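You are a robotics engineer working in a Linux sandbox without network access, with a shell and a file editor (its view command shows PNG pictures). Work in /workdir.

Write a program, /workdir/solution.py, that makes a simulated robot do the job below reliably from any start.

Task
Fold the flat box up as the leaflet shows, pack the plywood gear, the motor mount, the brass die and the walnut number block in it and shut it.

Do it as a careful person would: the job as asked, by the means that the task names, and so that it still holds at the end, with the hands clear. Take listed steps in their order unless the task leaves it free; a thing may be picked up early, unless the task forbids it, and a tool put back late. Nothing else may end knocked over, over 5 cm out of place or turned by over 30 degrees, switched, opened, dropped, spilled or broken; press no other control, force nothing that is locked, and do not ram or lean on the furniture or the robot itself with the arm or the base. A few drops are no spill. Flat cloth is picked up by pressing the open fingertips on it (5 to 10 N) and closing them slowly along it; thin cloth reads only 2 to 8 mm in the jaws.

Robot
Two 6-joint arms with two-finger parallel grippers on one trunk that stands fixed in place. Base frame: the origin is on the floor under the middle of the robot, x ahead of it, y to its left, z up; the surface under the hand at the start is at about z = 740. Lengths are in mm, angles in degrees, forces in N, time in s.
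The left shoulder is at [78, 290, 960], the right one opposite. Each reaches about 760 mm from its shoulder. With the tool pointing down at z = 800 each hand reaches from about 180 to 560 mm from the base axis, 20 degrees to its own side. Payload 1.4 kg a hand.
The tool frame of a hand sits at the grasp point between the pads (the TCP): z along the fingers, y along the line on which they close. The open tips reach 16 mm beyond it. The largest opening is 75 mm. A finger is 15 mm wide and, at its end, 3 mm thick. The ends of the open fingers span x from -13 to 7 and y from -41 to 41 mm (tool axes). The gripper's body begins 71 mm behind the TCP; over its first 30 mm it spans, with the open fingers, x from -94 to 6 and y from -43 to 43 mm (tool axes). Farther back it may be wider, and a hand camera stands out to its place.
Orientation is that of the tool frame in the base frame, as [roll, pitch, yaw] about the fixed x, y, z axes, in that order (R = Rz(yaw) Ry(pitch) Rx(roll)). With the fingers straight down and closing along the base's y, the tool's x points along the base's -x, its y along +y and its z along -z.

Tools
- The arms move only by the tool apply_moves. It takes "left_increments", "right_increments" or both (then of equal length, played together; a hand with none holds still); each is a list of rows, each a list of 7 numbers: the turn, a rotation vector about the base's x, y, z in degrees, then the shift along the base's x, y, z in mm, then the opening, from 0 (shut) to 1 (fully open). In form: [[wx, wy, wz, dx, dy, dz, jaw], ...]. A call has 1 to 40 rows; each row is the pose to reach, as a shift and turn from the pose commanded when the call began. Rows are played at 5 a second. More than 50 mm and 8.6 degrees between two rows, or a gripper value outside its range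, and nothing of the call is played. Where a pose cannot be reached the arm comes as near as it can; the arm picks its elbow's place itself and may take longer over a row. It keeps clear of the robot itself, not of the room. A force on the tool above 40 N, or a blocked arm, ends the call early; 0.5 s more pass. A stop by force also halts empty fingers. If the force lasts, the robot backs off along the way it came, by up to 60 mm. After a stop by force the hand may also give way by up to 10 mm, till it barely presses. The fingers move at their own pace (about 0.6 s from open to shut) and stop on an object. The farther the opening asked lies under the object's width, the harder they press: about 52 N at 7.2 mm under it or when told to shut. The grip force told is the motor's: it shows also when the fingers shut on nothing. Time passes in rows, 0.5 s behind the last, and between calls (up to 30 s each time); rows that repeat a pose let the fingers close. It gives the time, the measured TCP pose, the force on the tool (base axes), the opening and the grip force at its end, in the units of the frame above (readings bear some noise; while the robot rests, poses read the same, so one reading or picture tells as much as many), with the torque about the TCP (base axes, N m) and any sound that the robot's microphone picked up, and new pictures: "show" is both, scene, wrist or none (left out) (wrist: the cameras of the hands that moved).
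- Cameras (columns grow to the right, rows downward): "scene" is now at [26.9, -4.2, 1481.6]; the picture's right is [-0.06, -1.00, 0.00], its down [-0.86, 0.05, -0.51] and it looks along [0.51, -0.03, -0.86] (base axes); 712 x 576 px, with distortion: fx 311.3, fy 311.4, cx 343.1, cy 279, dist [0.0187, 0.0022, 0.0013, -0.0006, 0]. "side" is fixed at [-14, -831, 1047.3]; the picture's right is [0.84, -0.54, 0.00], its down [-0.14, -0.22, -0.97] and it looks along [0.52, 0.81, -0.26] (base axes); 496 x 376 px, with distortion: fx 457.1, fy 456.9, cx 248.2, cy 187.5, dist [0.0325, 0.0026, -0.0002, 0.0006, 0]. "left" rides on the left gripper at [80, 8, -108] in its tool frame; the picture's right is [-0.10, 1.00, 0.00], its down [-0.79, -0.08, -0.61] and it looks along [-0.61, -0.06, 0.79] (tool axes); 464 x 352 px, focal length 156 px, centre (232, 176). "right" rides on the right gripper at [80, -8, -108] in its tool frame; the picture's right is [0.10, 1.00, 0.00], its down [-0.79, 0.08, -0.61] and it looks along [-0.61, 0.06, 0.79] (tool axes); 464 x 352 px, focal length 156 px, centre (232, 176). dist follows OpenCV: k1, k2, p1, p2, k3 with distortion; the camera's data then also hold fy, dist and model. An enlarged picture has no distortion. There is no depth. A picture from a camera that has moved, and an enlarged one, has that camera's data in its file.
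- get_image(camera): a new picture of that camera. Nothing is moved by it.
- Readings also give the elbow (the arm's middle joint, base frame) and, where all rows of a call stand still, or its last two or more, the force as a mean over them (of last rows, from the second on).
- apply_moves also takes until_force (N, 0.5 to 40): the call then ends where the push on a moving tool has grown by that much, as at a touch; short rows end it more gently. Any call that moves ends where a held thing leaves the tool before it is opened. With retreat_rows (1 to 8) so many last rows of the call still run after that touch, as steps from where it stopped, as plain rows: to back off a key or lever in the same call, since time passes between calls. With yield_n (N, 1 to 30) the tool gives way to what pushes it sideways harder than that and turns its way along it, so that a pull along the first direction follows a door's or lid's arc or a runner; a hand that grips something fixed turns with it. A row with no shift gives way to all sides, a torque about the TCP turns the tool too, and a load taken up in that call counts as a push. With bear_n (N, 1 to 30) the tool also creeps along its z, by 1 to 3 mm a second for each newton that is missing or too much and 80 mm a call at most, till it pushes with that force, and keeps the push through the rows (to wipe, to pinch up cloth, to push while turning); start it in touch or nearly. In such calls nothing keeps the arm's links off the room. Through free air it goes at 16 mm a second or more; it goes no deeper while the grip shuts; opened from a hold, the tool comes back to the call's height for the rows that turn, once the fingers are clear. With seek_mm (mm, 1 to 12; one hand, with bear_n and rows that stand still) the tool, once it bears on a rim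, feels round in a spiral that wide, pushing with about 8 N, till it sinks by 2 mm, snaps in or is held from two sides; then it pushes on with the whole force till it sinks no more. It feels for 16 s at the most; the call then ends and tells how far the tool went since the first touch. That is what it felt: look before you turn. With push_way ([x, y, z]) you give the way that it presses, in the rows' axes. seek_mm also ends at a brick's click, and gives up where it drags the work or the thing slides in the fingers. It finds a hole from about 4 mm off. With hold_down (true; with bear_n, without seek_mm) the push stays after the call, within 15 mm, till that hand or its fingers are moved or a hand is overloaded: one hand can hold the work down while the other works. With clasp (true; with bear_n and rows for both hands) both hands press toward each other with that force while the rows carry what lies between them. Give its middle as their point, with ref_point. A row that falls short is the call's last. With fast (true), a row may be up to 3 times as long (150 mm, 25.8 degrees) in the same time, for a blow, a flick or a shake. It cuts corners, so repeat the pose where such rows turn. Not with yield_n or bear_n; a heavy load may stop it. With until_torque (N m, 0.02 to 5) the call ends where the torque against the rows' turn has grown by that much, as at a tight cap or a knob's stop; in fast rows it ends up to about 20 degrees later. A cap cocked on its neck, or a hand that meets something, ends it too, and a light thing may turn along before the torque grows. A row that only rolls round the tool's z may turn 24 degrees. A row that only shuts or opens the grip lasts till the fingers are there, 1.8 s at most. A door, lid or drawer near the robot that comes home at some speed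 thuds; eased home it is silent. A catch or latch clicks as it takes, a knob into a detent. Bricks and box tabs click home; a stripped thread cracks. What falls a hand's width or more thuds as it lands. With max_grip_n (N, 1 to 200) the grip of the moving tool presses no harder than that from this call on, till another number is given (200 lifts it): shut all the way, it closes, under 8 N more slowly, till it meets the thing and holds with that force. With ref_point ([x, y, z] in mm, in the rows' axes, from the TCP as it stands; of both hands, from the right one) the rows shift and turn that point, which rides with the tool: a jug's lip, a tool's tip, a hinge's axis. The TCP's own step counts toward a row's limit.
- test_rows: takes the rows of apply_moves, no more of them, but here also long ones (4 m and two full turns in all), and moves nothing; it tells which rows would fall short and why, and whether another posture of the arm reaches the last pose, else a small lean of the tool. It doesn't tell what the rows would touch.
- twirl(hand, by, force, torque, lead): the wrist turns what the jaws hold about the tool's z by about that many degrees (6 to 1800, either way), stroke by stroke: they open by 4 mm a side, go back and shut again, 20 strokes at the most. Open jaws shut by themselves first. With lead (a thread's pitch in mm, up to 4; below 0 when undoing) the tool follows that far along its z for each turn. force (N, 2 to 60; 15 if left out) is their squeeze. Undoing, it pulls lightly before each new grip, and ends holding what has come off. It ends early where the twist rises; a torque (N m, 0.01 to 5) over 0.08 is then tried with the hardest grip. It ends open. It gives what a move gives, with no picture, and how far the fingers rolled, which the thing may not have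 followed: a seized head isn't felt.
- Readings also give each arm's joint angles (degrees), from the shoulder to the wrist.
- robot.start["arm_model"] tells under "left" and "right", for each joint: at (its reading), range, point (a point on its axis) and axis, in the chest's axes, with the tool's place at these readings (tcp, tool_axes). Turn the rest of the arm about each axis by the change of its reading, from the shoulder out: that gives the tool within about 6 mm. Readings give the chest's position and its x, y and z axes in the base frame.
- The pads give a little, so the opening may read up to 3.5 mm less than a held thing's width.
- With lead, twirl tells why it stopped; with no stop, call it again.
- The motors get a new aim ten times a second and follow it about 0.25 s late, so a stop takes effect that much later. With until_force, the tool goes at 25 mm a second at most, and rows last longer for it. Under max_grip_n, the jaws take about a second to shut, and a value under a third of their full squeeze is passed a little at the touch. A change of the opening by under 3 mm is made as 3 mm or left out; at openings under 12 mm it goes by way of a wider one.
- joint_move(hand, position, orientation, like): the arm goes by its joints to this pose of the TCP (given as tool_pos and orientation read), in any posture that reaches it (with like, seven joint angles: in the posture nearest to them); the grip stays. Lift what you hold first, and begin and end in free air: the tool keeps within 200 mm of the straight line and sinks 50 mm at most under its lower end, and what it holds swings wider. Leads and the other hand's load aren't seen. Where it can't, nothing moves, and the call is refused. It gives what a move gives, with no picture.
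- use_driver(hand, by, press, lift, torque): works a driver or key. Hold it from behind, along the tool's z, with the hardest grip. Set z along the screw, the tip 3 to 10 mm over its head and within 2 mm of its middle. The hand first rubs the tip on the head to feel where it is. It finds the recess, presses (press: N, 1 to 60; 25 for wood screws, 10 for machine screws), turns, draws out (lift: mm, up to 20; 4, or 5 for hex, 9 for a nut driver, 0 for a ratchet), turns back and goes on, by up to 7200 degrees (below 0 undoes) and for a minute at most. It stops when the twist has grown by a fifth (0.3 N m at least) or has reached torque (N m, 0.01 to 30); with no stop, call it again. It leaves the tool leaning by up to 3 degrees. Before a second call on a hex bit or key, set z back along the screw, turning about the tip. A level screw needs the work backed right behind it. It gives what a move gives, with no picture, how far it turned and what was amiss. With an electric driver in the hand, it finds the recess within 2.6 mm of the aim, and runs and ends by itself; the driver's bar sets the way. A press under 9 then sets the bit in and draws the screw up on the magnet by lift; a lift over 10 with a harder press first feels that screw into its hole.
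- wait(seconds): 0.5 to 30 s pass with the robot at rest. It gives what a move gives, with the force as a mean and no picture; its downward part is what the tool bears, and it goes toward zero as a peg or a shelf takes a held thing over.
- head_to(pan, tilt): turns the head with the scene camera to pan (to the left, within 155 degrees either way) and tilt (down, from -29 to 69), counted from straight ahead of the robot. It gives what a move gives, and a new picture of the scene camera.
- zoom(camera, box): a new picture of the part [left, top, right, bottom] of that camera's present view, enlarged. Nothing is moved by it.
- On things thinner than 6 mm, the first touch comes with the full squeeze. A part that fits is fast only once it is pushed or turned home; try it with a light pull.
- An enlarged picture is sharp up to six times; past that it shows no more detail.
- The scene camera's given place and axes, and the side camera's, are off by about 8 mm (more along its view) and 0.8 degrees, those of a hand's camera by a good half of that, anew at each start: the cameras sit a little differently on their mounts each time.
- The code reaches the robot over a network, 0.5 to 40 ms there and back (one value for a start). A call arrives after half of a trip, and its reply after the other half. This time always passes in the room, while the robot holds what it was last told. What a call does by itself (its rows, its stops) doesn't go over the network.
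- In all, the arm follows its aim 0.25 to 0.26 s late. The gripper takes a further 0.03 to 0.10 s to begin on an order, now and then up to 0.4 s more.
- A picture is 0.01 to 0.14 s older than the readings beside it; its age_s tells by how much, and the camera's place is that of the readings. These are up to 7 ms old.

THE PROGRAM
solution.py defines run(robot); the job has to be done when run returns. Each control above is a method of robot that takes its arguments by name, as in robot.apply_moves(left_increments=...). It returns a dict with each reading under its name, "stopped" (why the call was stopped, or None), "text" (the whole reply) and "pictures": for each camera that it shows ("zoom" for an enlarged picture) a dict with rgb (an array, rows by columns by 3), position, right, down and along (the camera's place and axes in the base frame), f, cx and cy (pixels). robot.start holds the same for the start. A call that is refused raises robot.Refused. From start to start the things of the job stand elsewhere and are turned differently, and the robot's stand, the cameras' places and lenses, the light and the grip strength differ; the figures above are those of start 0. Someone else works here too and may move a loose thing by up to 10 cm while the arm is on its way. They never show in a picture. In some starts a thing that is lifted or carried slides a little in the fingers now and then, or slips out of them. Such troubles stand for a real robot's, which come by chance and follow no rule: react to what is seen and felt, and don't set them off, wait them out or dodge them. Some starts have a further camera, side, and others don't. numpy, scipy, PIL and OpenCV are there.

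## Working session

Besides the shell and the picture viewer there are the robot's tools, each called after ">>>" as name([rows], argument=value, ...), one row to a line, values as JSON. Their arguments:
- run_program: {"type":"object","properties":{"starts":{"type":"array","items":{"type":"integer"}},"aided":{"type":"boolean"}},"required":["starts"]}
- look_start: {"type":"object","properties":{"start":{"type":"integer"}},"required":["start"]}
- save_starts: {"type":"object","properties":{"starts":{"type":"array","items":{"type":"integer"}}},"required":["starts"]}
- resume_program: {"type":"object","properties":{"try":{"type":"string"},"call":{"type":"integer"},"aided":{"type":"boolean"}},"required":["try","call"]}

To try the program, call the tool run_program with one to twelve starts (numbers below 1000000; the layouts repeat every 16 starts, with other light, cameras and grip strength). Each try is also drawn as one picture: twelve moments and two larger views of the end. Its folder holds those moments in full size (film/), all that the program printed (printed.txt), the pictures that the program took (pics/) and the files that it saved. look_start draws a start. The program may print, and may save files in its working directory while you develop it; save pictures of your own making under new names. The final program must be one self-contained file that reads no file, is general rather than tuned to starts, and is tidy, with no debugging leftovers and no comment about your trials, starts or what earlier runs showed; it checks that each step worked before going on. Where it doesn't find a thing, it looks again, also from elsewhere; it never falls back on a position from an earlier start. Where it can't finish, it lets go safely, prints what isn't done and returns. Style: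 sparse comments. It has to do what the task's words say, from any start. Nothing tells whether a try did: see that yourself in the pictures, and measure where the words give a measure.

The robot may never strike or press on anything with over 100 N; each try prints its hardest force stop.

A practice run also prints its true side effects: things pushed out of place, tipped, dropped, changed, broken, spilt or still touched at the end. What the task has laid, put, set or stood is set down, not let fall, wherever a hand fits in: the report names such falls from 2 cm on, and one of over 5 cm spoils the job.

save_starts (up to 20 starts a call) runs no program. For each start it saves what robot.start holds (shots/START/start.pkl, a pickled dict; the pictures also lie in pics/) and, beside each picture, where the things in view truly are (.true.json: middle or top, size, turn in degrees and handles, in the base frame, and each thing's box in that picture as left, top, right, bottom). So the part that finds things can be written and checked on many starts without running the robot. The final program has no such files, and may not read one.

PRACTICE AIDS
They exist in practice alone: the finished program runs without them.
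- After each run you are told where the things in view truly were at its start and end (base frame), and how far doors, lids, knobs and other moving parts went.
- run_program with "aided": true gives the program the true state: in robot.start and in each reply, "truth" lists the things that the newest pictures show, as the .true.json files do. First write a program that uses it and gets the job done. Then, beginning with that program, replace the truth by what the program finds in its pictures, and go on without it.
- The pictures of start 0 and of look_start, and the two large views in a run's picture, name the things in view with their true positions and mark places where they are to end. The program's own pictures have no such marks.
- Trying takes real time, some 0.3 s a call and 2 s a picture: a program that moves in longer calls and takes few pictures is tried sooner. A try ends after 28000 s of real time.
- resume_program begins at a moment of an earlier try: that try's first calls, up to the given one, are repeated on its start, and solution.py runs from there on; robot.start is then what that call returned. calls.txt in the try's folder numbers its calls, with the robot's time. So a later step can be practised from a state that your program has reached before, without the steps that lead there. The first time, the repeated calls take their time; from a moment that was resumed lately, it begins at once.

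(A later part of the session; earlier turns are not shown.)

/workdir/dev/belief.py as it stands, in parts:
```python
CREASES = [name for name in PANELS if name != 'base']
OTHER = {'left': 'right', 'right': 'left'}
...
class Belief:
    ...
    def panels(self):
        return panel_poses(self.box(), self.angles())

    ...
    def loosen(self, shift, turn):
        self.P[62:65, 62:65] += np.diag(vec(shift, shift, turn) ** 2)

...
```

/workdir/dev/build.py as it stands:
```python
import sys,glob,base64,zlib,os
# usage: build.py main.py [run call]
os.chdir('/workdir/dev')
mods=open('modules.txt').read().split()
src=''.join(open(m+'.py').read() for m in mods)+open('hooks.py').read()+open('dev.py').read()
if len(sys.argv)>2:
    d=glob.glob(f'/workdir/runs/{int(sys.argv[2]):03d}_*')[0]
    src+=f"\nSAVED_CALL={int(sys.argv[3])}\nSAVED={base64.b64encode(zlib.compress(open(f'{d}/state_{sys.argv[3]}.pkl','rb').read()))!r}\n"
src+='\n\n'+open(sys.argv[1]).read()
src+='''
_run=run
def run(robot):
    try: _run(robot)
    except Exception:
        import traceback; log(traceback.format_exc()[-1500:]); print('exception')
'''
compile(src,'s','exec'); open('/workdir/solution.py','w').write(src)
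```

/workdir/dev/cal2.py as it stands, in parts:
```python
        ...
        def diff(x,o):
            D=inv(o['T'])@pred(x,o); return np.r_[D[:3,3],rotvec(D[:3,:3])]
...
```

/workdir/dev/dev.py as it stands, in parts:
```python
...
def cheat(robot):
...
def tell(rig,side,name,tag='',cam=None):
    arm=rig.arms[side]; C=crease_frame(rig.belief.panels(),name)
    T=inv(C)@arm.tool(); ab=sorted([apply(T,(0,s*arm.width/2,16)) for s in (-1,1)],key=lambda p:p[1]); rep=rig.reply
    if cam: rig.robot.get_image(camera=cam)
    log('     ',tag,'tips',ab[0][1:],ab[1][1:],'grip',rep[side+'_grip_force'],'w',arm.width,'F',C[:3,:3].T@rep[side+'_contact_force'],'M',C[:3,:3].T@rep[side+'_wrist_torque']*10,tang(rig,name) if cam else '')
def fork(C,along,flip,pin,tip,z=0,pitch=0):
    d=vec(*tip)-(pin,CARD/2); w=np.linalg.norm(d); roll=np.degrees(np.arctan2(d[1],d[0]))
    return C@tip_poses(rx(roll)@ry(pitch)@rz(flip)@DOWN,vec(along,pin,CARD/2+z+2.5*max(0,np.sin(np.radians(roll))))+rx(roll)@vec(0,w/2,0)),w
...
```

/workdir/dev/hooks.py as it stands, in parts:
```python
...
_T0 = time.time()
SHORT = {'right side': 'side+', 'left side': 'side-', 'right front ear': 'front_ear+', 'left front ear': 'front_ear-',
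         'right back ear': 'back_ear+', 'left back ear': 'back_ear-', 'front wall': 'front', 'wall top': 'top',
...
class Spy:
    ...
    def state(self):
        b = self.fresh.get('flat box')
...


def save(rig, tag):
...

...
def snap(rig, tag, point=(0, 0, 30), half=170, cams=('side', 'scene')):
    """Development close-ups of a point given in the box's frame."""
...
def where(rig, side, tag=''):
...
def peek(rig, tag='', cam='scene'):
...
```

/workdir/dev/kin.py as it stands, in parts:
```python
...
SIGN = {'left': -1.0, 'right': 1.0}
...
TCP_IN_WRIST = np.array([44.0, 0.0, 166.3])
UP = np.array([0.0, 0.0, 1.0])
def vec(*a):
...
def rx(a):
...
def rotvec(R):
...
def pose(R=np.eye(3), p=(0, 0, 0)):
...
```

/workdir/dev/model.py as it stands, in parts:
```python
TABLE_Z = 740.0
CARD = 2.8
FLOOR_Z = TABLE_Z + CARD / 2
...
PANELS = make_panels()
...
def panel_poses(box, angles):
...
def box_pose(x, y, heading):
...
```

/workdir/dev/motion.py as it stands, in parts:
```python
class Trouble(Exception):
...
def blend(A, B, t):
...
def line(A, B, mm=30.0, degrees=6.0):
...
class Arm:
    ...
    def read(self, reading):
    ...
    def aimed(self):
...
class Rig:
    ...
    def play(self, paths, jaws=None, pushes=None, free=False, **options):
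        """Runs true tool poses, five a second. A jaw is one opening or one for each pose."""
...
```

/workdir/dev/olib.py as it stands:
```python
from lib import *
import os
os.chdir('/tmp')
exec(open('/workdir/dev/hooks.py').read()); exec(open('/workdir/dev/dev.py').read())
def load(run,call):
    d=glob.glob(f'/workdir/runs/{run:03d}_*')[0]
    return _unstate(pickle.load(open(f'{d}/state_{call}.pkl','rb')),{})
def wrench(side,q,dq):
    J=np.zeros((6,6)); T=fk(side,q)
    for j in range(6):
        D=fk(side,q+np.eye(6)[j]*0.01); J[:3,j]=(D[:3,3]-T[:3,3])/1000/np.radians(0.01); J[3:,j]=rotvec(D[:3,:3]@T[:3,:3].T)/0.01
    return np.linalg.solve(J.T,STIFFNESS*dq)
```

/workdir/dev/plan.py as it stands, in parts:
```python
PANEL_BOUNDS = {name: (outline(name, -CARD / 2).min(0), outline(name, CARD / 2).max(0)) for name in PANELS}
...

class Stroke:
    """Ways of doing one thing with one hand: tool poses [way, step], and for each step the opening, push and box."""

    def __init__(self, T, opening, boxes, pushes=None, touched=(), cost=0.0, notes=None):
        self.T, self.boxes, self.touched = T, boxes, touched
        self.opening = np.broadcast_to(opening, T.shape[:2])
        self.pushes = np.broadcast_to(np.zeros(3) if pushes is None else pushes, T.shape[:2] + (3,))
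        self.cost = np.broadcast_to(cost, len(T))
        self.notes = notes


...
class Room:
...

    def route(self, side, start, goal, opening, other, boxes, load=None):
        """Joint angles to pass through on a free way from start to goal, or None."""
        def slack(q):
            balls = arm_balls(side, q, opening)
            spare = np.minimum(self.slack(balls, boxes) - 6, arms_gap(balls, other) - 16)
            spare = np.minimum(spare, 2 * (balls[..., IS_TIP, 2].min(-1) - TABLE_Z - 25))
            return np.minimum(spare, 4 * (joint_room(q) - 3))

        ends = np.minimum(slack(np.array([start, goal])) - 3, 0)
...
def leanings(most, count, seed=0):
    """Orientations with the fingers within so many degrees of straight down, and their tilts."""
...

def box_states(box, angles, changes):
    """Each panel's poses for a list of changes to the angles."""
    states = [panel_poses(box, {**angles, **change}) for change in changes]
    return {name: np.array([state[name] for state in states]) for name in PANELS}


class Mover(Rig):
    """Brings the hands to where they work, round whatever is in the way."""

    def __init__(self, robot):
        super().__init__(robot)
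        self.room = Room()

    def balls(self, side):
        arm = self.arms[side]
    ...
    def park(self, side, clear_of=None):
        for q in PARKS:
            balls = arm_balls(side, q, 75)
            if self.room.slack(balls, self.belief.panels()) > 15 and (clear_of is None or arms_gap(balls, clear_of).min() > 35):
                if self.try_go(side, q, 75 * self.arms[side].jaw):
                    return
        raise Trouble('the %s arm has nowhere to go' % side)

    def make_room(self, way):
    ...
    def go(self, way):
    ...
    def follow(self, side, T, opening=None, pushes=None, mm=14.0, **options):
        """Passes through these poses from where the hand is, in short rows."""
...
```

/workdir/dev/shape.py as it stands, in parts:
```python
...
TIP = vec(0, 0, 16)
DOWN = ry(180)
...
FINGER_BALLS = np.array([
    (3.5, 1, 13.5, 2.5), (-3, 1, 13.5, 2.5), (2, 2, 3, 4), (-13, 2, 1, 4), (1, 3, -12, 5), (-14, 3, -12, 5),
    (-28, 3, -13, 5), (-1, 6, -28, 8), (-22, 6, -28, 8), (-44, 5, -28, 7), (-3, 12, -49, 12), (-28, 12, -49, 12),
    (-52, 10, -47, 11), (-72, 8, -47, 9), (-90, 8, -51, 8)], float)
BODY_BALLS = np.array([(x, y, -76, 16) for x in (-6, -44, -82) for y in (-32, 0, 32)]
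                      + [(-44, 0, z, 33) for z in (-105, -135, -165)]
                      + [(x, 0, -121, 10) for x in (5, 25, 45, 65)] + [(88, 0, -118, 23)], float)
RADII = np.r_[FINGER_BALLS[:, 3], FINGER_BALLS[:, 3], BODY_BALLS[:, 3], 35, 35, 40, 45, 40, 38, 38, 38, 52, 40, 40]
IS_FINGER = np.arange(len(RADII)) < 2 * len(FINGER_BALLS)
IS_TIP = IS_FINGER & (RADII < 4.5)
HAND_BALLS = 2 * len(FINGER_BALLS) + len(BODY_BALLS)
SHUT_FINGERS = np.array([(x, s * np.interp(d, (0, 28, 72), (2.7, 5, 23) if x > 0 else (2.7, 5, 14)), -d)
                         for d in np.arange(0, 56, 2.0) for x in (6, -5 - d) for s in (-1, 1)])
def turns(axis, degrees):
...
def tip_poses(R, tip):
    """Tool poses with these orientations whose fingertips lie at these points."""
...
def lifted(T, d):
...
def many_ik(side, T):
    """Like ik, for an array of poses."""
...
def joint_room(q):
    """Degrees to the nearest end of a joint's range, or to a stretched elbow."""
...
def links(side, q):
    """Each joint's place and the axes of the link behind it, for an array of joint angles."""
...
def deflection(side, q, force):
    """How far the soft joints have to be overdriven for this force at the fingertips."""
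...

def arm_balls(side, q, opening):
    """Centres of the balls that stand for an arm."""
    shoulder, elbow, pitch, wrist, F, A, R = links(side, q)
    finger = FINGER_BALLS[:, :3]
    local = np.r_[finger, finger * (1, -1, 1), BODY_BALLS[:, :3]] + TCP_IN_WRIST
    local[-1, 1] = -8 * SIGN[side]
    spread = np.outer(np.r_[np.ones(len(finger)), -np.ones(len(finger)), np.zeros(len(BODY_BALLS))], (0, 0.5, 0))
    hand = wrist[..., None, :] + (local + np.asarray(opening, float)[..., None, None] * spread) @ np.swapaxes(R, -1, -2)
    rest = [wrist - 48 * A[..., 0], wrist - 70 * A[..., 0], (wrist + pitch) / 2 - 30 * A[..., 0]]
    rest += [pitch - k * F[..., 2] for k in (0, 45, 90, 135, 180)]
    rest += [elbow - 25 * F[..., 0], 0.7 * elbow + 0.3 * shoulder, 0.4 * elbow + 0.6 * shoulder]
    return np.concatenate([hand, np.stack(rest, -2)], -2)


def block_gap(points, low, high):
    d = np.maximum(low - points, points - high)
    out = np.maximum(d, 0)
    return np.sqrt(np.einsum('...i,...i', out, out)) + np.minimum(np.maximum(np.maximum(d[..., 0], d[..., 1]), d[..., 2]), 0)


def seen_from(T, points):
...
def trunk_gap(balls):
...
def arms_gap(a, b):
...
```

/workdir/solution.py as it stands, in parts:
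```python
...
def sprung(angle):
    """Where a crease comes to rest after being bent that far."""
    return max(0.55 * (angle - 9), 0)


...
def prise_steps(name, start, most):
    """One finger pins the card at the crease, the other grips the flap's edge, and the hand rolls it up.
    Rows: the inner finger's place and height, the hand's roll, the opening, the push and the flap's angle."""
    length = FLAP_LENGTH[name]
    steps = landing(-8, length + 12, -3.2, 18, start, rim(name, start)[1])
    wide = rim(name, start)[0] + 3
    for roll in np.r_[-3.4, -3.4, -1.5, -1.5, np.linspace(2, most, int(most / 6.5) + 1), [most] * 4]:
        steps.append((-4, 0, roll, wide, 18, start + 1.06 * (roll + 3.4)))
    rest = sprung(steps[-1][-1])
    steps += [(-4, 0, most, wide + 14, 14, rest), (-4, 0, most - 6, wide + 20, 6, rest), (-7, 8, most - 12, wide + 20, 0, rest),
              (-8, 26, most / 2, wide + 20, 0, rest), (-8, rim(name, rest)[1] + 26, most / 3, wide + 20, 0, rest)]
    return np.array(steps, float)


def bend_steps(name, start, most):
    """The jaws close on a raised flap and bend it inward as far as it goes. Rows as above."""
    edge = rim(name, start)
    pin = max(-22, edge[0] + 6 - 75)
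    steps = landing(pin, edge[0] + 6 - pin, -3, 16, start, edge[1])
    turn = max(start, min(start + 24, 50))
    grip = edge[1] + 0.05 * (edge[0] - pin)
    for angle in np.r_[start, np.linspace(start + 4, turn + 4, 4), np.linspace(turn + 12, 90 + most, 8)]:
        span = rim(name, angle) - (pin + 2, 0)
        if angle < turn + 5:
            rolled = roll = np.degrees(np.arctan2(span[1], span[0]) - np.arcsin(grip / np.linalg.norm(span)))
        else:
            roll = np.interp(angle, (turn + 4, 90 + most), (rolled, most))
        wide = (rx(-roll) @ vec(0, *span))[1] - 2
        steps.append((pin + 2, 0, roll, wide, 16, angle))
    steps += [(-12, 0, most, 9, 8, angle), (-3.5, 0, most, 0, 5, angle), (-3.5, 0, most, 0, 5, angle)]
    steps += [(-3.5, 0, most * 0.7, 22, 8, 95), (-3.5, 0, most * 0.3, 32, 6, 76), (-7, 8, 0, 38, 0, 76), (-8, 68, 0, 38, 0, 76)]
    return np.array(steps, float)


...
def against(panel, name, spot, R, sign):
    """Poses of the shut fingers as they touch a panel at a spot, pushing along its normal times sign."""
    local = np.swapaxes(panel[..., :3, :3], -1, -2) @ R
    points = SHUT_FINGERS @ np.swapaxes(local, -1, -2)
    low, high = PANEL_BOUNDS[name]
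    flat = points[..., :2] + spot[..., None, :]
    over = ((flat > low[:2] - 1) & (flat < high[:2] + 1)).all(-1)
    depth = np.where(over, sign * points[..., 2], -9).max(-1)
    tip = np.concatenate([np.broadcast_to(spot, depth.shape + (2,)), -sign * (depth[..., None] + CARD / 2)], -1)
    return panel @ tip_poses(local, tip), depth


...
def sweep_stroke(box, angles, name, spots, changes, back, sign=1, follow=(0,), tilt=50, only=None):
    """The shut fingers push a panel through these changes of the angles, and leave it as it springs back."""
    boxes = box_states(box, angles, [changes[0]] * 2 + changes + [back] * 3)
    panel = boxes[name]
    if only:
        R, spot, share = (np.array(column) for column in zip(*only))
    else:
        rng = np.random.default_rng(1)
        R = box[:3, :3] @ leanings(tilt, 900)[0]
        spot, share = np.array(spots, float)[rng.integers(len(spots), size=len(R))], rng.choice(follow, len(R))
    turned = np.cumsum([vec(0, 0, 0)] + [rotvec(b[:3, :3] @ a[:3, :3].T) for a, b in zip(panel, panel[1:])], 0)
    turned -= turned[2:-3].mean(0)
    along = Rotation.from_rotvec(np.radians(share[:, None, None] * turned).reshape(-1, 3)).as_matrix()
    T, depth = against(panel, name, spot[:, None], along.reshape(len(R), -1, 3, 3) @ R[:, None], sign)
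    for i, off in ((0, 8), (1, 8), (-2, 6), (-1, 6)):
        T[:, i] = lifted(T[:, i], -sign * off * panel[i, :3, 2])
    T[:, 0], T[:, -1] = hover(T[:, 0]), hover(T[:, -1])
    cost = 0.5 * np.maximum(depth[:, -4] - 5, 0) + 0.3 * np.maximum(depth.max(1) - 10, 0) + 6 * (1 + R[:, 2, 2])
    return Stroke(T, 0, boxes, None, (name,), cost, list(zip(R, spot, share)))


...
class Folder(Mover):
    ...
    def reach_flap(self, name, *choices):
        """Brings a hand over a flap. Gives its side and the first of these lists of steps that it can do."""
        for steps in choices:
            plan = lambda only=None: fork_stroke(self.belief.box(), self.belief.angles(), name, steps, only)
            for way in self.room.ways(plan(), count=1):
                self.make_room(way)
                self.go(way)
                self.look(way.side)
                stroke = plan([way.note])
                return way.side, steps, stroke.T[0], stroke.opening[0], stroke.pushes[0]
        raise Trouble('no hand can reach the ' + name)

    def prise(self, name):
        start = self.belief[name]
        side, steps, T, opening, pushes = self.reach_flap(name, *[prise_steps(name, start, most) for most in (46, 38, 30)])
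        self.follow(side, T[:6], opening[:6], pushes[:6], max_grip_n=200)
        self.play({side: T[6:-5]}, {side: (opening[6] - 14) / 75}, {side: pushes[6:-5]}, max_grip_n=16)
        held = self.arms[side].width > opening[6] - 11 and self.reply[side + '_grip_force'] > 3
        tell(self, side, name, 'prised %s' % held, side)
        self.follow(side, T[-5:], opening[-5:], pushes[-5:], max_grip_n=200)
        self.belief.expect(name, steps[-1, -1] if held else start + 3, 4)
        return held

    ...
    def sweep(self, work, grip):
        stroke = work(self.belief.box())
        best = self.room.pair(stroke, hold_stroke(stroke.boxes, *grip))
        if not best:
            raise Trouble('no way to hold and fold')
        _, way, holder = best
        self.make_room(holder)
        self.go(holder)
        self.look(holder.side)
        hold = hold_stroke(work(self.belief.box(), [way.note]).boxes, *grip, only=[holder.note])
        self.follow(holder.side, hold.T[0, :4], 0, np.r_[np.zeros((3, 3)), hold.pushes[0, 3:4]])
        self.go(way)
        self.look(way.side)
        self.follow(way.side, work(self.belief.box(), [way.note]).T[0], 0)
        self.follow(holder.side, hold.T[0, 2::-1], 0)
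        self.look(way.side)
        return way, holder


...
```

View /workdir/start0/pics/000_scene.png

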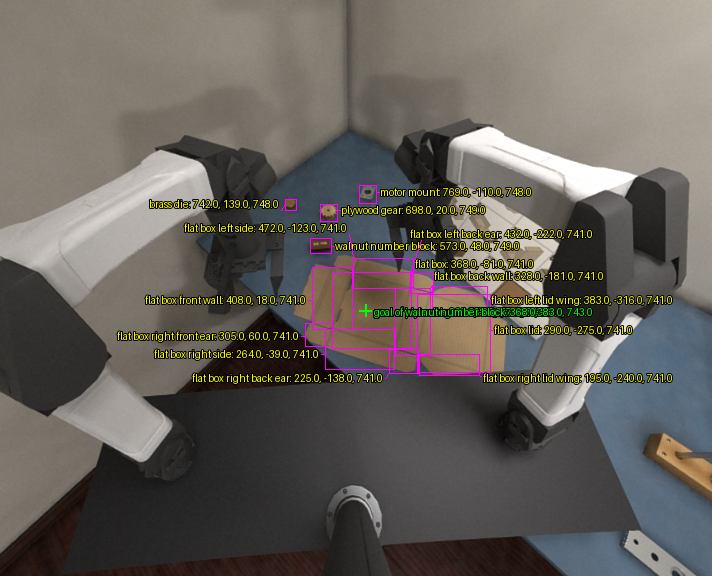

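```bash
cd /workdir/dev; mkdir -p old; cp plan.py fold.py shape.py old/
python3 - <<'E'
s=open('shape.py').read()
a=s.index('def arm_balls'); b=s.index('def block_gap')
s=s[:a]+'''def hand_balls(T, opening):
    """Centres of the balls that stand for a hand."""
    finger = FINGER_BALLS[:, :3]
    local = np.r_[finger, finger * (1, -1, 1), BODY_BALLS[:, :3]]
    spread = np.outer(np.r_[np.ones(len(finger)), -np.ones(len(finger)), np.zeros(len(BODY_BALLS))], (0, 0.5, 0))
    return T[..., None, :3, 3] + (local + np.asarray(opening, float)[..., None, None] * spread) @ np.swapaxes(T[..., :3, :3], -1, -2)


def arm_balls(side, q, opening):
    shoulder, elbow, pitch, wrist, F, A, R = links(side, q)
    hand = hand_balls(tip_poses(R, wrist + R @ (TCP_IN_WRIST + TIP)), opening)
    rest = [wrist - 48 * A[..., 0], wrist - 70 * A[..., 0], (wrist + pitch) / 2 - 30 * A[..., 0]]
    rest += [pitch - k * F[..., 2] for k in (0, 45, 90, 135, 180)]
    rest += [elbow - 25 * F[..., 0], 0.7 * elbow + 0.3 * shoulder, 0.4 * elbow + 0.6 * shoulder]
    return np.concatenate([hand, np.stack(rest, -2)], -2)


'''+s[b:]
s=s.replace("[(88, 0, -118, 23)]","[(88, 0, -118, 27)]")
s=s.replace("HAND_BALLS = 2 * len(FINGER_BALLS) + len(BODY_BALLS)\n","HAND = np.arange(len(RADII)) < 2 * len(FINGER_BALLS) + len(BODY_BALLS)\n")
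open('shape.py','w').write(s)

s=open('plan.py').read()
a=s.index('class Stroke'); b=s.index('    def route')
s=s[:a]+'''def table_slack(balls, part=np.s_[:]):
    """Clearance beyond what is needed, in mm, as in the two below."""
    height = balls[..., 2] - RADII[part] - TABLE_Z
    return np.where(IS_TIP[part], 8 * (height + 2.5), np.where(IS_FINGER[part], 4 * height, height - 10)).min(-1)


def box_slack(balls, panels, touched=(), part=np.s_[:]):
    slack = 99
    for name, T in panels.items():
        gap = block_gap(seen_from(T, balls), *PANEL_BOUNDS[name]) - RADII[part]
        near = 99 if name in touched else 4 * (gap - 0.5)
        slack = np.minimum(slack, np.where(IS_FINGER[part], near, gap - 5).min(-1))
    return slack


def shapes_of(angles, changes):
    """Each panel's poses in the box's frame, for a list of changes to the angles."""
    states = [panel_poses(np.eye(4), {**angles, **change}) for change in changes]
    return {name: np.array([state[name] for state in states]) for name in PANELS}


class Stroke:
    """Ways of doing one thing with one hand, in the box's frame: tool poses [way, step], and for
    each step the opening, the downward push and the box's shape. Ways that foul the box are dropped."""

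    def __init__(self, T, opening, shapes, press=0.0, touched=(), cost=0.0):
        self.opening, self.press = (np.broadcast_to(a, T.shape[1]).astype(float) for a in (opening, press))
        self.shapes = shapes
        balls = hand_balls(T, self.opening)
        slack = np.minimum(table_slack(balls + FLOOR_Z * UP, HAND), box_slack(balls, shapes, touched, HAND)).min(1)
        keep = slack > 0
        self.T, self.slack, self.cost = T[keep], slack[keep], np.broadcast_to(cost, len(T))[keep]


class Way:
    def __init__(self, stroke, side, index, score, q, balls):
        self.side, self.score, self.q, self.balls = side, score, q, balls
        self.T, self.opening, self.pushes = stroke.T[index], stroke.opening, -np.outer(stroke.press, UP)


class Room:
    """What stands round the box, as blocks (pose, low corner, high corner)."""

    def __init__(self):
        self.blocks = {}

    def slack(self, balls, touched=()):
        slack = np.minimum(trunk_gap(balls) - 14, table_slack(balls))
        for name, (T, low, high) in self.blocks.items():
            gap = block_gap(seen_from(T, balls), low, high) - RADII
            near = 99 if name in touched else 2 * (gap - 3)
            slack = np.minimum(slack, np.where(IS_FINGER, near, gap - 10).min(-1))
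        return slack

    def ways(self, stroke, box, sides=tuple(SIGN), tried=30, touched=()):
        """A stroke's possible ways with the box at this pose, the best first."""
        found = []
        for side in sides:
            q = many_ik(side, box @ stroke.T)
            room = 2 * (joint_room(q).min(1) - 5)
            room[np.abs(np.diff(q, axis=1)).max((1, 2), initial=0) > 100] = -1
            slack = np.minimum(room, stroke.slack)
            bonus = 0.1 * np.minimum(room, 40) - stroke.cost - np.maximum(80 - q[..., 2].min(1), 0) / 8
            order = np.argsort(-np.minimum(slack, 12) - bonus)
            order = order[slack[order] > 0]
            if len(order) > tried:
                order = order[np.r_[np.arange(tried // 3), np.linspace(tried // 3, len(order) - 1, tried - tried // 3).astype(int)]]
            balls = arm_balls(side, q[order], stroke.opening)
            slack = np.minimum(slack[order], self.slack(balls, touched).min(1))
            order, balls, slack = order[slack > 0], balls[slack > 0], slack[slack > 0]
            slack = np.minimum(slack, box_slack(seen_from(box, balls[..., ~HAND, :]), stroke.shapes, (), ~HAND).min(1))
            if stroke.press.any():
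                driven = q[order] + deflection(side, q[order], -np.outer(stroke.press, UP))
                slack = np.minimum(slack, trunk_gap(arm_balls(side, driven, stroke.opening)).min(1) - 12)
                slack = np.minimum(slack, 2 * (joint_room(driven).min(1) - 3))
            found += [Way(stroke, side, i, min(s, 12) + bonus[i], q[i], b) for i, s, b in zip(order, slack, balls) if s > 0]
        return sorted(found, key=lambda way: -way.score)

    def pair(self, work, hold, box):
        """The best way of working together with a way of holding by the other hand."""
        ways, best = self.ways(work, box), None
        holds = self.ways(hold, box, {OTHER[way.side] for way in ways}, 60)
        for way in ways:
            others = [h for h in holds if h.side != way.side]
            if not others or best and way.score + others[0].score < best[0]:
                continue
            pressed = np.array([h.balls[-1] for h in others])
            gaps = arms_gap(pressed[:, None], way.balls[None, ::2]).min(1) - 24
            for other, gap in zip(others, gaps):
                score = way.score + other.score + min(gap - 25, 0) / 2
                if gap > 0 and (not best or score > best[0]):
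                    best = score, way, other
        return best

'''+s[b:]
s=s.replace("spare = np.minimum(self.slack(balls, boxes) - 6, arms_gap(balls, other) - 16)","spare = np.minimum(np.minimum(self.slack(balls), box_slack(balls, boxes)) - 6, arms_gap(balls, other) - 16)")
s=s.replace("if self.room.slack(balls, self.belief.panels()) > 15 and (clear_of","spare = min(self.room.slack(balls), box_slack(balls, self.belief.panels()))\n            if spare > 15 and (clear_of")
a=s.index('def box_states'); b=s.index('class Mover')
s=s[:a]+s[b:]
open('plan.py','w').write(s)
E
cat > fold.py <<'E'


FLAP_LENGTH = {'side+': 50.5, 'side-': 50.5, 'wing+': 42.6, 'wing-': 42.6, 'flap': 42.3, 'inner': 48.2}
FLAP_SPAN = {'side+': (-55, 55), 'side-': (-55, 55), 'wing+': (-250, -198), 'wing-': (198, 250), 'flap': (-50, 50),
             'inner': (-16, 16), 'front': (-16, 16)}


def crease_frame(angles, name):
    """In the box's frame: x along the crease, y outward over the flat panel, z up from its parent."""
    parent, point, out, _ = PANELS[name]
    return panel_poses(np.eye(4), angles)[parent] @ pose(np.c_[np.cross(vec(*out, 0), UP), vec(*out, 0), UP], (*point, 0))


def sprung(angle):
    """Where a crease comes to rest after being bent that far."""
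    return max(0.55 * (angle - 9), 0)


def rim(name, angle):
    return (rx(angle) @ vec(0, FLAP_LENGTH[name], -CARD / 2))[1:] - (0, CARD / 2)


def fork_stroke(angles, name, rows, changes, touched):
    """The jaws work across a crease. Rows: the inner fingertip's place and height, the hand's inward roll,
    the opening and the downward push."""
    inner, z, roll, opening, press = np.array(rows, float).T[:5]
    along, flip, pitch = np.array([(along, flip, pitch) for along in np.linspace(*FLAP_SPAN[name], 5) for flip in (0, 180)
                                   for pitch in (-24, -12, 0, 12, 24)], float).T[..., None]
    R = turns(0, roll) @ turns(1, pitch) @ turns(2, flip) @ DOWN
    zero = np.zeros(R.shape[:2])
    pin = np.stack([along + zero, inner + zero, CARD / 2 + z + 2.5 * np.maximum(np.sin(np.radians(roll)), 0) + zero], -1)
    middle = np.stack([zero, opening / 2 + zero, 5.5 * np.abs(np.sin(np.radians(pitch))) + zero], -1)
    T = crease_frame(angles, name) @ tip_poses(R, pin + (turns(0, roll) @ middle[..., None])[..., 0])
    cost = np.abs(pitch[:, 0]) / 3 + np.abs(along[:, 0] - np.mean(FLAP_SPAN[name])) / 40
    return Stroke(T, opening, shapes_of(angles, changes), press, touched, cost)


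def flap_stroke(angles, name, rows):
    """A fork stroke whose rows end with the flap's angle."""
    if name == 'inner':
        return fork_stroke(angles, name, [(y - 4, *rest) for y, *rest in rows], [{'top': 0, name: row[-1]} for row in rows],
                           ('front', 'top', name))
    return fork_stroke(angles, name, rows, [{name: row[-1]} for row in rows], (name, PANELS[name][0]))


def landing(pin, wide, roll, press, angle, high):
    return ([(pin, z, roll, wide, 0, angle) for z in (max(high + 20, 42), 7, 3, 0)]
            + [(pin, 0, roll, wide, press * k, angle) for k in (0.5, 1)])


def raised(angles, name):
    return angles[name] + (angles['top'] if name == 'inner' else 0)


def prise_stroke(angles, name, most=46):
    """One finger pins the card at the crease, the other grips the flap's edge, and the hand rolls it up."""
    start = raised(angles, name)
    edge = rim(name, start) + (4 * (name == 'inner'), 0)
    rows = landing(-8, edge[0] + 12, -3.2, 18, start, edge[1])
    wide = edge[0] + 3
    for roll in np.r_[-3.4, -3.4, -1.5, -1.5, np.linspace(2, most, int(most / 6.5) + 1), [most] * 4]:
        rows.append((-4, 0, roll, wide, 18, start + 1.06 * (roll + 3.4)))
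    rest = sprung(rows[-1][-1])
    loose = min(FLAP_LENGTH[name] + 22, 75)
    rows += [(-4, 0, most, loose - 6, 14, rest), (-4, 0, most - 6, loose, 6, rest), (-7, 8, most - 12, loose, 0, rest),
             (-8, 26, most / 2, loose, 0, rest), (-8, rim(name, rest)[1] + 26, most / 3, loose, 0, rest)]
    return flap_stroke({**angles, 'top': 0} if name == 'inner' else angles, name, rows)


def bend_stroke(angles, name, most=34):
    """The jaws close on a raised flap and bend it inward as far as it goes."""
    start = raised(angles, name)
    edge = rim(name, start)
    rows = landing(-20, edge[0] + 27, -3, 16, start, edge[1])
    for angle in np.linspace(start, 90 + most, 11):
        roll = np.interp(angle, (start + 15, 90 + most), (-3, most))
        rows.append((-18, 0, roll, (rx(-roll) @ vec(0, *(rim(name, angle) + (18, 0))))[1] - 2, 16, angle))
    rows += [(-11, 0, most, 9, 8, angle), (-3.5, 0, most, 0, 5, angle), (-3.5, 0, most, 0, 5, angle)]
    rows += [(-3.5, 0, most * 0.7, 22, 8, 95), (-3.5, 0, most * 0.3, 32, 6, 76), (-7, 8, 0, 38, 0, 76), (-8, 68, 0, 38, 0, 76)]
    return flap_stroke(angles, name, rows)


def carry_stroke(angles, name, roll):
    """The jaws take a standing wall; the four middle rows ride with the box."""
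    start, held = angles[name], 90 + roll
    y, z = 24 * np.cos(np.radians(held)), 24 * np.sin(np.radians(held))
    top = rim(name, start)[0]
    wide = abs(top - y) + 36
    apart = (min(y, top) - 18, wide)
    rows = [(apart[0], 74, roll, wide, 0, start), (apart[0], z - wide / 2 * np.sin(np.radians(roll)), roll, wide, 0, start)]
    rows += [(y, z, roll, 0, 0, held)] * 5
    return flap_stroke(angles, name, rows + rows[1::-1])


def wall_stroke(angles):
    """The shut fingers sweep the front wall up and its inner wall over, then open, go down astride it and pinch it home."""
    g = raised(angles, 'inner')
    rows = [(118, 72, -38, 0, 0, g), (106, 42, -38, 0, 0, g), (74, 2, -38, 0, 0, g), (62, 2, -38, 0, 0, g),
            (56, 6, -38, 0, 8, g), (50, 11, -36, 0, 18, g), (43, 17, -33, 0, 28, g), (34, 24, -28, 0, 40, g),
            (23, 31, -22, 0, 58, g), (11, 36, -16, 0, 78, g), (2, 40, -12, 0, 92, g),
            (0, 54, -12, 0, 92, g), (-10, 62, -12, 0, 92, 70), (-22, 61, -12, 0, 92, 85), (-28, 56, -12, 30, 90, 95),
            (-30, 48, -12, 58, 85, 115), (-28, 38, -12, 52, 85, 130), (-24, 28, -8, 30, 90, 145), (-18, 20, -4, 21, 90, 160),
            (-12, 16, 0, 14, 90, 172), (-3.5, 16, 0, 0, 90, 180), (-3.5, 16, 0, 0, 90, 180),
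            (-19, 18, 0, 31, 90, 180), (-19, 76, 0, 31, 90, 180)]
    changes = [{'front': f, 'top': g / 2, 'inner': g / 2, **dict.fromkeys(('front_ear+', 'front_ear-'), 90) } for *_, f, g in rows]
    return fork_stroke(angles, 'front', [(*row[:4], 0) for row in rows], changes, ('front', 'top', 'inner', 'front_ear+', 'front_ear-'))


def against(panel, name, spot, R, sign):
    """Poses of the shut fingers as they touch a panel at a spot, pushing along its normal times sign."""
    local = np.swapaxes(panel[..., :3, :3], -1, -2) @ R
    points = SHUT_FINGERS @ np.swapaxes(local, -1, -2)
    low, high = PANEL_BOUNDS[name]
    flat = points[..., :2] + spot[..., None, :]
    over = ((flat > low[:2] - 1) & (flat < high[:2] + 1)).all(-1)
    depth = np.where(over, sign * points[..., 2], -9).max(-1)
    tip = np.concatenate([np.broadcast_to(spot, depth.shape + (2,)), -sign * (depth[..., None] + CARD / 2)], -1)
    return panel @ tip_poses(local, tip), depth


def hover(T, height=78):
    return lifted(T, np.maximum(height - T[..., 2, 3] - 16 * T[..., 2, 2], 30)[..., None] * UP)


def sweep_stroke(angles, name, spots, changes, back, sign=1, follow=(0,), tilt=50):
    """The shut fingers push a panel through these changes of the angles, and leave it as it springs back."""
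    shapes = shapes_of(angles, [changes[0]] * 2 + changes + [back] * 3)
    panel, rng = shapes[name], np.random.default_rng(1)
    R = leanings(tilt, 700)[0]
    spot, share = np.array(spots, float)[rng.integers(len(spots), size=len(R))], rng.choice(follow, len(R))
    turned = np.cumsum([vec(0, 0, 0)] + [rotvec(b[:3, :3] @ a[:3, :3].T) for a, b in zip(panel, panel[1:])], 0)
    turned -= turned[2:-3].mean(0)
    along = Rotation.from_rotvec(np.radians(share[:, None, None] * turned).reshape(-1, 3)).as_matrix()
    T, depth = against(panel, name, spot[:, None], along.reshape(len(R), -1, 3, 3) @ R[:, None], sign)
    for i, off in ((0, 8), (1, 8), (-2, 6), (-1, 6)):
        T[:, i] = lifted(T[:, i], -sign * off * panel[i, :3, 2])
    T[:, 0], T[:, -1] = hover(T[:, 0], 90), hover(T[:, -1], 90)
    cost = 0.5 * np.maximum(depth[:, -4] - 5, 0) + 0.3 * np.maximum(depth.max(1) - 10, 0) + 6 * (1 + R[:, 2, 2])
    return Stroke(T, 0, shapes, 0, (name,), cost)


def hold_stroke(work, low, high, name='base', press=18):
    """The shut fingers pin a panel that lies on the table, clear of the box all through the work."""
    panel = work.shapes[name][0]
    R = leanings(45, 900, 2)[0]
    T = against(panel, name, np.random.default_rng(3).uniform(low, high, (len(R), 2)), R, -1)[0]
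    picks = np.linspace(0, len(work.opening) - 1, 4).astype(int)
    T = np.stack([hover(T, 90), lifted(T, 6 * UP)] + [T] * len(picks), 1)
    shapes = {key: states[np.r_[0, 0, picks]] for key, states in work.shapes.items()}
    return Stroke(T, 0, shapes, [0, 0, 0] + [press] * (len(picks) - 1), (name,), 10 * (1 + R[:, 2, 2]))


def ear_strokes(angles, name, end=122):
    start, sign = angles[name], np.sign(end - angles[name])
    e, s = (1 if 'front' in name else -1), (1 if name[-1] == '+' else -1)
    spots = [(e * u, s * v) for u in (110, 116) for v in (112, 116)]
    changes = [{name: a} for a in np.linspace(start, end, int(abs(end - start) / 14) + 2)]
    work = sweep_stroke(angles, name, spots, changes, {name: end - sign * min(50, abs(end - start))}, sign, (0, 0.3), 40)
    return work, hold_stroke(work, (-65, -65), (65, 65))


def wall_strokes(angles):
    work = wall_stroke(angles)
    return work, hold_stroke(work, (-35, -60), (0, 60))


class Folder(Mover):
    def look(self, side):
        pass

    def reach(self, way):
        """Brings the hand to a way's first pose and gives the way's poses as the box is seen from there."""
        self.make_room(way)
        self.go(way)
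        self.look(way.side)
        return self.belief.box() @ way.T

    def best(self, *strokes):
        for stroke in strokes:
            for way in self.room.ways(stroke, self.belief.box()):
                return way
        raise Trouble('no hand can reach')

    def prise(self, name):
        angles = self.belief.angles()
        way = self.best(*[prise_stroke(angles, name, most) for most in (46, 40)])
        side, T, opening, pushes = way.side, self.reach(way), way.opening, way.pushes
        self.follow(side, T[:6], opening[:6], pushes[:6], max_grip_n=200)
        self.play({side: T[6:-5]}, {side: (opening[6] - 14) / 75}, {side: pushes[6:-5]}, max_grip_n=16)
        held = self.arms[side].width > opening[6] - 11 and self.reply[side + '_grip_force'] > 3
        tell(self, side, name, 'prised %s' % held, side)
        self.follow(side, T[-5:], opening[-5:], pushes[-5:], max_grip_n=200)
        self.look(side)

    def bend(self, name, hold=6):
        way = self.best(bend_stroke(self.belief.angles(), name))
        side, T, opening, pushes = way.side, self.reach(way), way.opening, way.pushes
        self.follow(side, T[:-4], opening[:-4], pushes[:-4])
        tell(self, side, name, 'bent', side)
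        self.robot.wait(seconds=hold)
        self.follow(side, T[-4:], opening[-4:], pushes[-4:])
        self.look(side)

    def carry_ways(self, goal):
        box, angles = self.belief.box(), self.belief.angles()
        path = np.array([blend(box, goal, t) for t in (0, 0, 0, 0.25, 0.5, 0.75, 1, 1, 1)])
        strokes = [carry_stroke(angles, name, roll) for name in ('side+', 'side-') if angles[name] > 55 for roll in (-10, 5)]
        return sorted((way for stroke in strokes for way in self.room.ways(stroke, path)), key=lambda way: -way.score)

    def carry(self, goal):
        way = self.carry_ways(goal)[0]
        side, T = way.side, self.reach(way)
        self.follow(side, T[[0, 1, 2, 2, 2]], way.opening[[0, 1, 2, 2, 2]])
        box = self.belief.box()
        self.play({side: [B @ way.T[2] for B in line(box, goal, 12, 3) + [goal]]})
        self.follow(side, goal @ way.T[[7, 7, 8]], way.opening[7])
        self.belief.x[62:65] = *goal[:2, 3], np.degrees(np.arctan2(goal[1, 0], goal[0, 0]))
        self.belief.loosen(4, 2)
        self.look(side)

    def pin(self, work, hold):
        best = self.room.pair(work, hold, self.belief.box())
        if not best:
            raise Trouble('no way to hold and fold')
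        _, way, holder = best
        self.follow(holder.side, self.reach(holder)[:4], 0, holder.pushes[:4])
        self.go(way)
        self.look(way.side)
        return way, holder

    def unpin(self, holder):
        T = self.arms[holder.side].aimed()
        self.follow(holder.side, [T, hover(T, FLOOR_Z + 90)], 0)

    def fold_ear(self, name):
        way, holder = self.pin(*ear_strokes(self.belief.angles(), name))
        T = self.belief.box() @ way.T
        self.follow(way.side, T[:-3], 0)
        self.robot.wait(seconds=3)
        peek(self, 'ear')
        self.follow(way.side, T[-3:], 0)
        self.unpin(holder)
        self.look(way.side)
E
cat > t3.py <<'E'
from olib import *
import time
rig=load(25,117); room=rig.room
A=dict.fromkeys(CREASES,0.0)
def T(f):
    t=time.time(); r=f(); return r,time.time()-t
ops={}
for n in ('side-','side+'):
    ops['p'+n]=prise_stroke({**A,n:22},n); ops['b'+n]=bend_stroke({**A,n:36},n); A[n]=73
for n in ('front_ear+','front_ear-','back_ear+','back_ear-'):
    ops[n],t=T(lambda:ear_strokes(A,n)); A[n]=70; print(n,t,len(ops[n][0].T),len(ops[n][1].T))
ops['pin']=prise_stroke(A,'inner'); A['top']=A['inner']=25
ops['wall']=wall_strokes(A); print(len(ops['wall'][0].T),len(ops['wall'][1].T))
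for p in [(325,-154,33),(360,-180,40),(380,-200,45),(360,-160,55),(340,-130,60),(390,-200,60)]:
    B=box_pose(*p); out=[]; t0=time.time()
    for k,o in ops.items():
        if isinstance(o,tuple):
            b=room.pair(*o,B); out.append(f'{k}:{b[0]:.0f}{b[1].side[0]}' if b else k+':--')
        else:
            w=room.ways(o,B); out.append(f'{k}:{w[0].score:.0f}{w[0].side[0]}' if w else k+':--')
    print(p,' '.join(out),round(time.time()-t0,1))
E
python3 t3.py
```

```text
front_ear+ 2.1003425121307373 579 515
front_ear- 1.3832736015319824 553 464
back_ear+ 1.3476769924163818 571 437
back_ear- 1.317439079284668 545 398
36 328
(325, -154, 33) pside-:16r bside-:16r pside+:15r bside+:-- front_ear+:31l front_ear-:25r back_ear+:-- back_ear-:30r pin:4r wall:-- 0.8
(360, -180, 40) pside-:16r bside-:16r pside+:15r bside+:16r front_ear+:31l front_ear-:24r back_ear+:-- back_ear-:30r pin:2r wall:-- 0.7
(380, -200, 45) pside-:16r bside-:16r pside+:16r bside+:16r front_ear+:31l front_ear-:19r back_ear+:4l back_ear-:25r pin:2r wall:-- 0.9
(360, -160, 55) pside-:16r bside-:16r pside+:15r bside+:16r front_ear+:31l front_ear-:21r back_ear+:-- back_ear-:30r pin:3r wall:8l 1.1
(340, -130, 60) pside-:16r bside-:16r pside+:13r bside+:-- front_ear+:31l front_ear-:22r back_ear+:-- back_ear-:31r pin:3l wall:9l 1.1
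(390, -200, 60) pside-:15r bside-:15r pside+:14r bside+:16r front_ear+:31l front_ear-:17r back_ear+:20r back_ear-:23r pin:4r wall:3l 1.4
```

```bash
cd /workdir/dev; cat > t4.py <<'E'
from olib import *
import time
room=Room()
A=dict.fromkeys(CREASES,0.0)
ops={}
for n in ('side-','side+'):
    ops['p'+n]=prise_stroke({**A,n:22},n); ops['b'+n]=bend_stroke({**A,n:36},n); A[n]=73
for n in ('front_ear+','front_ear-','back_ear+','back_ear-'):
    ops[n]=ear_strokes(A,n); A[n]=70
ops['pin']=prise_stroke(A,'inner'); A['top']=A['inner']=25
ops['wall']=wall_strokes(A)
L=dict(zip(ops,'abcdefghiw'))
print(L)
for h in (30,45,60,75,90):
  print('heading',h)
  for x in (330,370,410,450):
    row=[]
    for y in (-300,-240,-180,-120,-60,0,60):
        B=box_pose(x,y,h); bad=''
        for k,o in ops.items():
            ok=room.pair(*o,B) if isinstance(o,tuple) else room.ways(o,B)
            if not ok: bad+=L[k]
        row.append(f'{bad or ".":8s}')
    print(x,''.join(row))
E
python3 t4.py
```

```text
{'pside-': 'a', 'bside-': 'b', 'pside+': 'c', 'bside+': 'd', 'front_ear+': 'e', 'front_ear-': 'f', 'back_ear+': 'g', 'back_ear-': 'h', 'pin': 'i', 'wall': 'w'}
heading 30
330 dgw     dgw     dgw     dgw     dgw     gw      cgw     
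370 fghw    w       gw      w       w       gw      gw      
410 fhw     w       iw      iw      w       w       w       
450 fhiw    iw      iw      iw      iw      iw      w       
heading 45
330 dgw     dg      dg      dg      dg      cdg     cg      
370 gw      gw      w       g       .       .       g       
410 fghw    w       w       w       w       w       w       
450 fghw    iw      iw      iw      w       w       w       
heading 60
330 dgw     dg      dg      dg      dg      dg      dg      
370 gw      w       .       .       g       g       .       
410 fghw    w       .       .       .       .       .       
450 fghw    fw      w       .       .       .       .       
heading 75
330 dgiw    dgi     dgi     dg      dg      cdg     cdg     
370 w       w       .       .       .       .       g       
410 fghw    w       .       .       .       .       .       
450 fghw    w       .       .       .       .       ab      
heading 90
330 cdeiw   cdei    cdi     cdei    cdei    cdi     cdi     
370 w       w       .       .       .       .       .       
410 fw      w       .       .       .       .       .       
450 cfghw   cw      w       .       b       abc     b       
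```

```bash
cd /workdir/dev; python3 - <<'E'
s=open('dev.py').read()
s=s.replace("C=crease_frame(rig.belief.panels(),name)","C=rig.belief.box()@crease_frame(rig.belief.angles(),name)")
s=s[:s.index('def fork(')]
s+='''def raise_flap(rig,name,hold=8):
    for i in range(6):
        if rig.belief[name]>31: break
        rig.prise(name)
    rig.bend(name,hold)
'''
open('dev.py','w').write(s)
E
cat > e7.py <<'E'
def run(robot):
    rig=cheat(robot); rig.look('right')
    raise_flap(rig,'side-')
    save(rig,'side-')
    rig.carry(box_pose(380,-200,46))
    save(rig,'carried')
    raise_flap(rig,'side+')
    snap(rig,'sides',cams=('side',))
    save(rig,'sides')
    for n in ('front_ear+','front_ear-','back_ear-','back_ear+'):
        rig.fold_ear(n)
        snap(rig,n,cams=('side',))
        save(rig,n)
E
python3 build.py e7.py 25 117
```

```text
(no output)
```

>>> resume_program(try="025_start14", call=117, aided=true)

```text
start 14: the program ran to its end; ended at 300 s after 89 calls; force stops 0; side effects: none; picture: runs/030_start14/film.png
truly, at the start (base frame, mm): flat box middle [325.0, -154.0, 741.0], turned 123.0 degrees; plywood gear middle [702.0, 155.0, 749.0], turned 101.0 degrees; flat box inside top [324.0, -155.0, 743.0], turned 123.0 degrees; motor mount middle [558.0, -33.0, 748.0], turned 109.0 degrees; brass die middle [504.0, 60.0, 748.0], turned 18.0 degrees; walnut number block middle [713.0, -9.0, 749.0], turned 27.0 degrees; flat box right side middle [264.0, -60.0, 741.0], turned to -0.0 degrees (shut 90.0, open 0.0); flat box back wall middle [236.0, -213.0, 741.0], turned to -0.0 degrees (shut 90.0, open 0.0); flat box front wall middle [415.0, -96.0, 741.0], turned to -0.0 degrees (shut 90.0, open 0.0); flat box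 right back ear middle [175.0, -119.0, 741.0], turned to 0.0 degrees (shut 90.0, open 0.0); flat box right front ear middle [354.0, -2.0, 741.0], turned to -0.0 degrees (shut 90.0, open 0.0); flat box left side middle [387.0, -248.0, 741.0], turned to 0.0 degrees (shut 90.0, open 0.0); flat box wall top middle [439.0, -80.0, 741.0], turned to -0.0 degrees (shut 90.0, open 0.0); flat box inner wall middle [463.0, -64.0, 741.0], turned to -0.0 degrees (shut 90.0, open 0.0); flat box left back ear middle [297.0, -306.0, 741.0], turned to 0.0 degrees (shut 90.0, open 0.0); flat box left front ear middle [477.0, -189.0, 741.0], turned to -0.0 degrees (shut 90.0, open 0.0)
truly, at the end (base frame, mm): flat box middle [370.0, -192.0, 742.0], turned 137.0 degrees; plywood gear middle [702.0, 155.0, 749.0], turned 101.0 degrees; flat box inside top [369.0, -193.0, 743.0], turned 137.0 degrees; motor mount middle [558.0, -33.0, 748.0], turned 109.0 degrees; brass die middle [504.0, 60.0, 748.0], turned 18.0 degrees; walnut number block middle [713.0, -9.0, 749.0], turned 27.0 degrees; flat box left back ear middle [360.0, -304.0, 774.0], turned to 67.8 degrees (shut 90.0, open 0.0); flat box right front ear middle [382.0, -74.0, 774.0], turned to 58.7 degrees (shut 90.0, open 0.0); flat box front wall middle [444.0, -114.0, 742.0], turned to 0.1 degrees (shut 90.0, open 0.0); flat box back wall middle [297.0, -270.0, 742.0], turned to -0.0 degrees (shut 90.0, open 0.0); flat box wall top middle [464.0, -93.0, 742.0], turned to 0.0 degrees (shut 90.0, open 0.0); flat box left side middle [439.0, -257.0, 766.0], turned to 72.0 degrees (shut 90.0, open 0.0); flat box left front ear middle [512.0, -177.0, 766.0], turned to 3.4 degrees (shut 90.0, open 0.0); flat box right side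 middle [301.0, -126.0, 765.0], turned to 68.6 degrees (shut 90.0, open 0.0); flat box inner wall middle [483.0, -72.0, 742.0], turned to 0.0 degrees (shut 90.0, open 0.0); flat box left lid wing middle [299.0, -416.0, 742.0], turned to 0.3 degrees (shut 90.0, open 0.0)
truly, parts that move: flat box right side turns from 90 (shut) to 0 (open) degrees: -0 at the start, -0 to 123.8 on the way, 68.6 at the end; flat box back wall turns from 90 (shut) to 0 (open) degrees: -0 at the start, -0 to 0.3 on the way, -0 at the end; flat box front wall turns from 90 (shut) to 0 (open) degrees: -0 at the start, -0.1 to 0.5 on the way, 0.1 at the end; flat box right back ear turns from 90 (shut) to 0 (open) degrees: 0 at the start, 0 to 0.2 on the way, 0.2 at the end; flat box right front ear turns from 90 (shut) to 0 (open) degrees: -0 at the start, -0 to 105.4 on the way, 58.7 at the end; flat box left side turns from 90 (shut) to 0 (open) degrees: 0 at the start, 0 to 124.9 on the way, 72 at the end; flat box wall top turns from 90 (shut) to 0 (open) degrees: -0 at the start, -0.1 to -0 on the way, 0 at the end; flat box inner wall turns from 90 (shut) to 0 (open) degrees: -0 at the start, -0 to -0 on the way, 0 at the end
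exception
```

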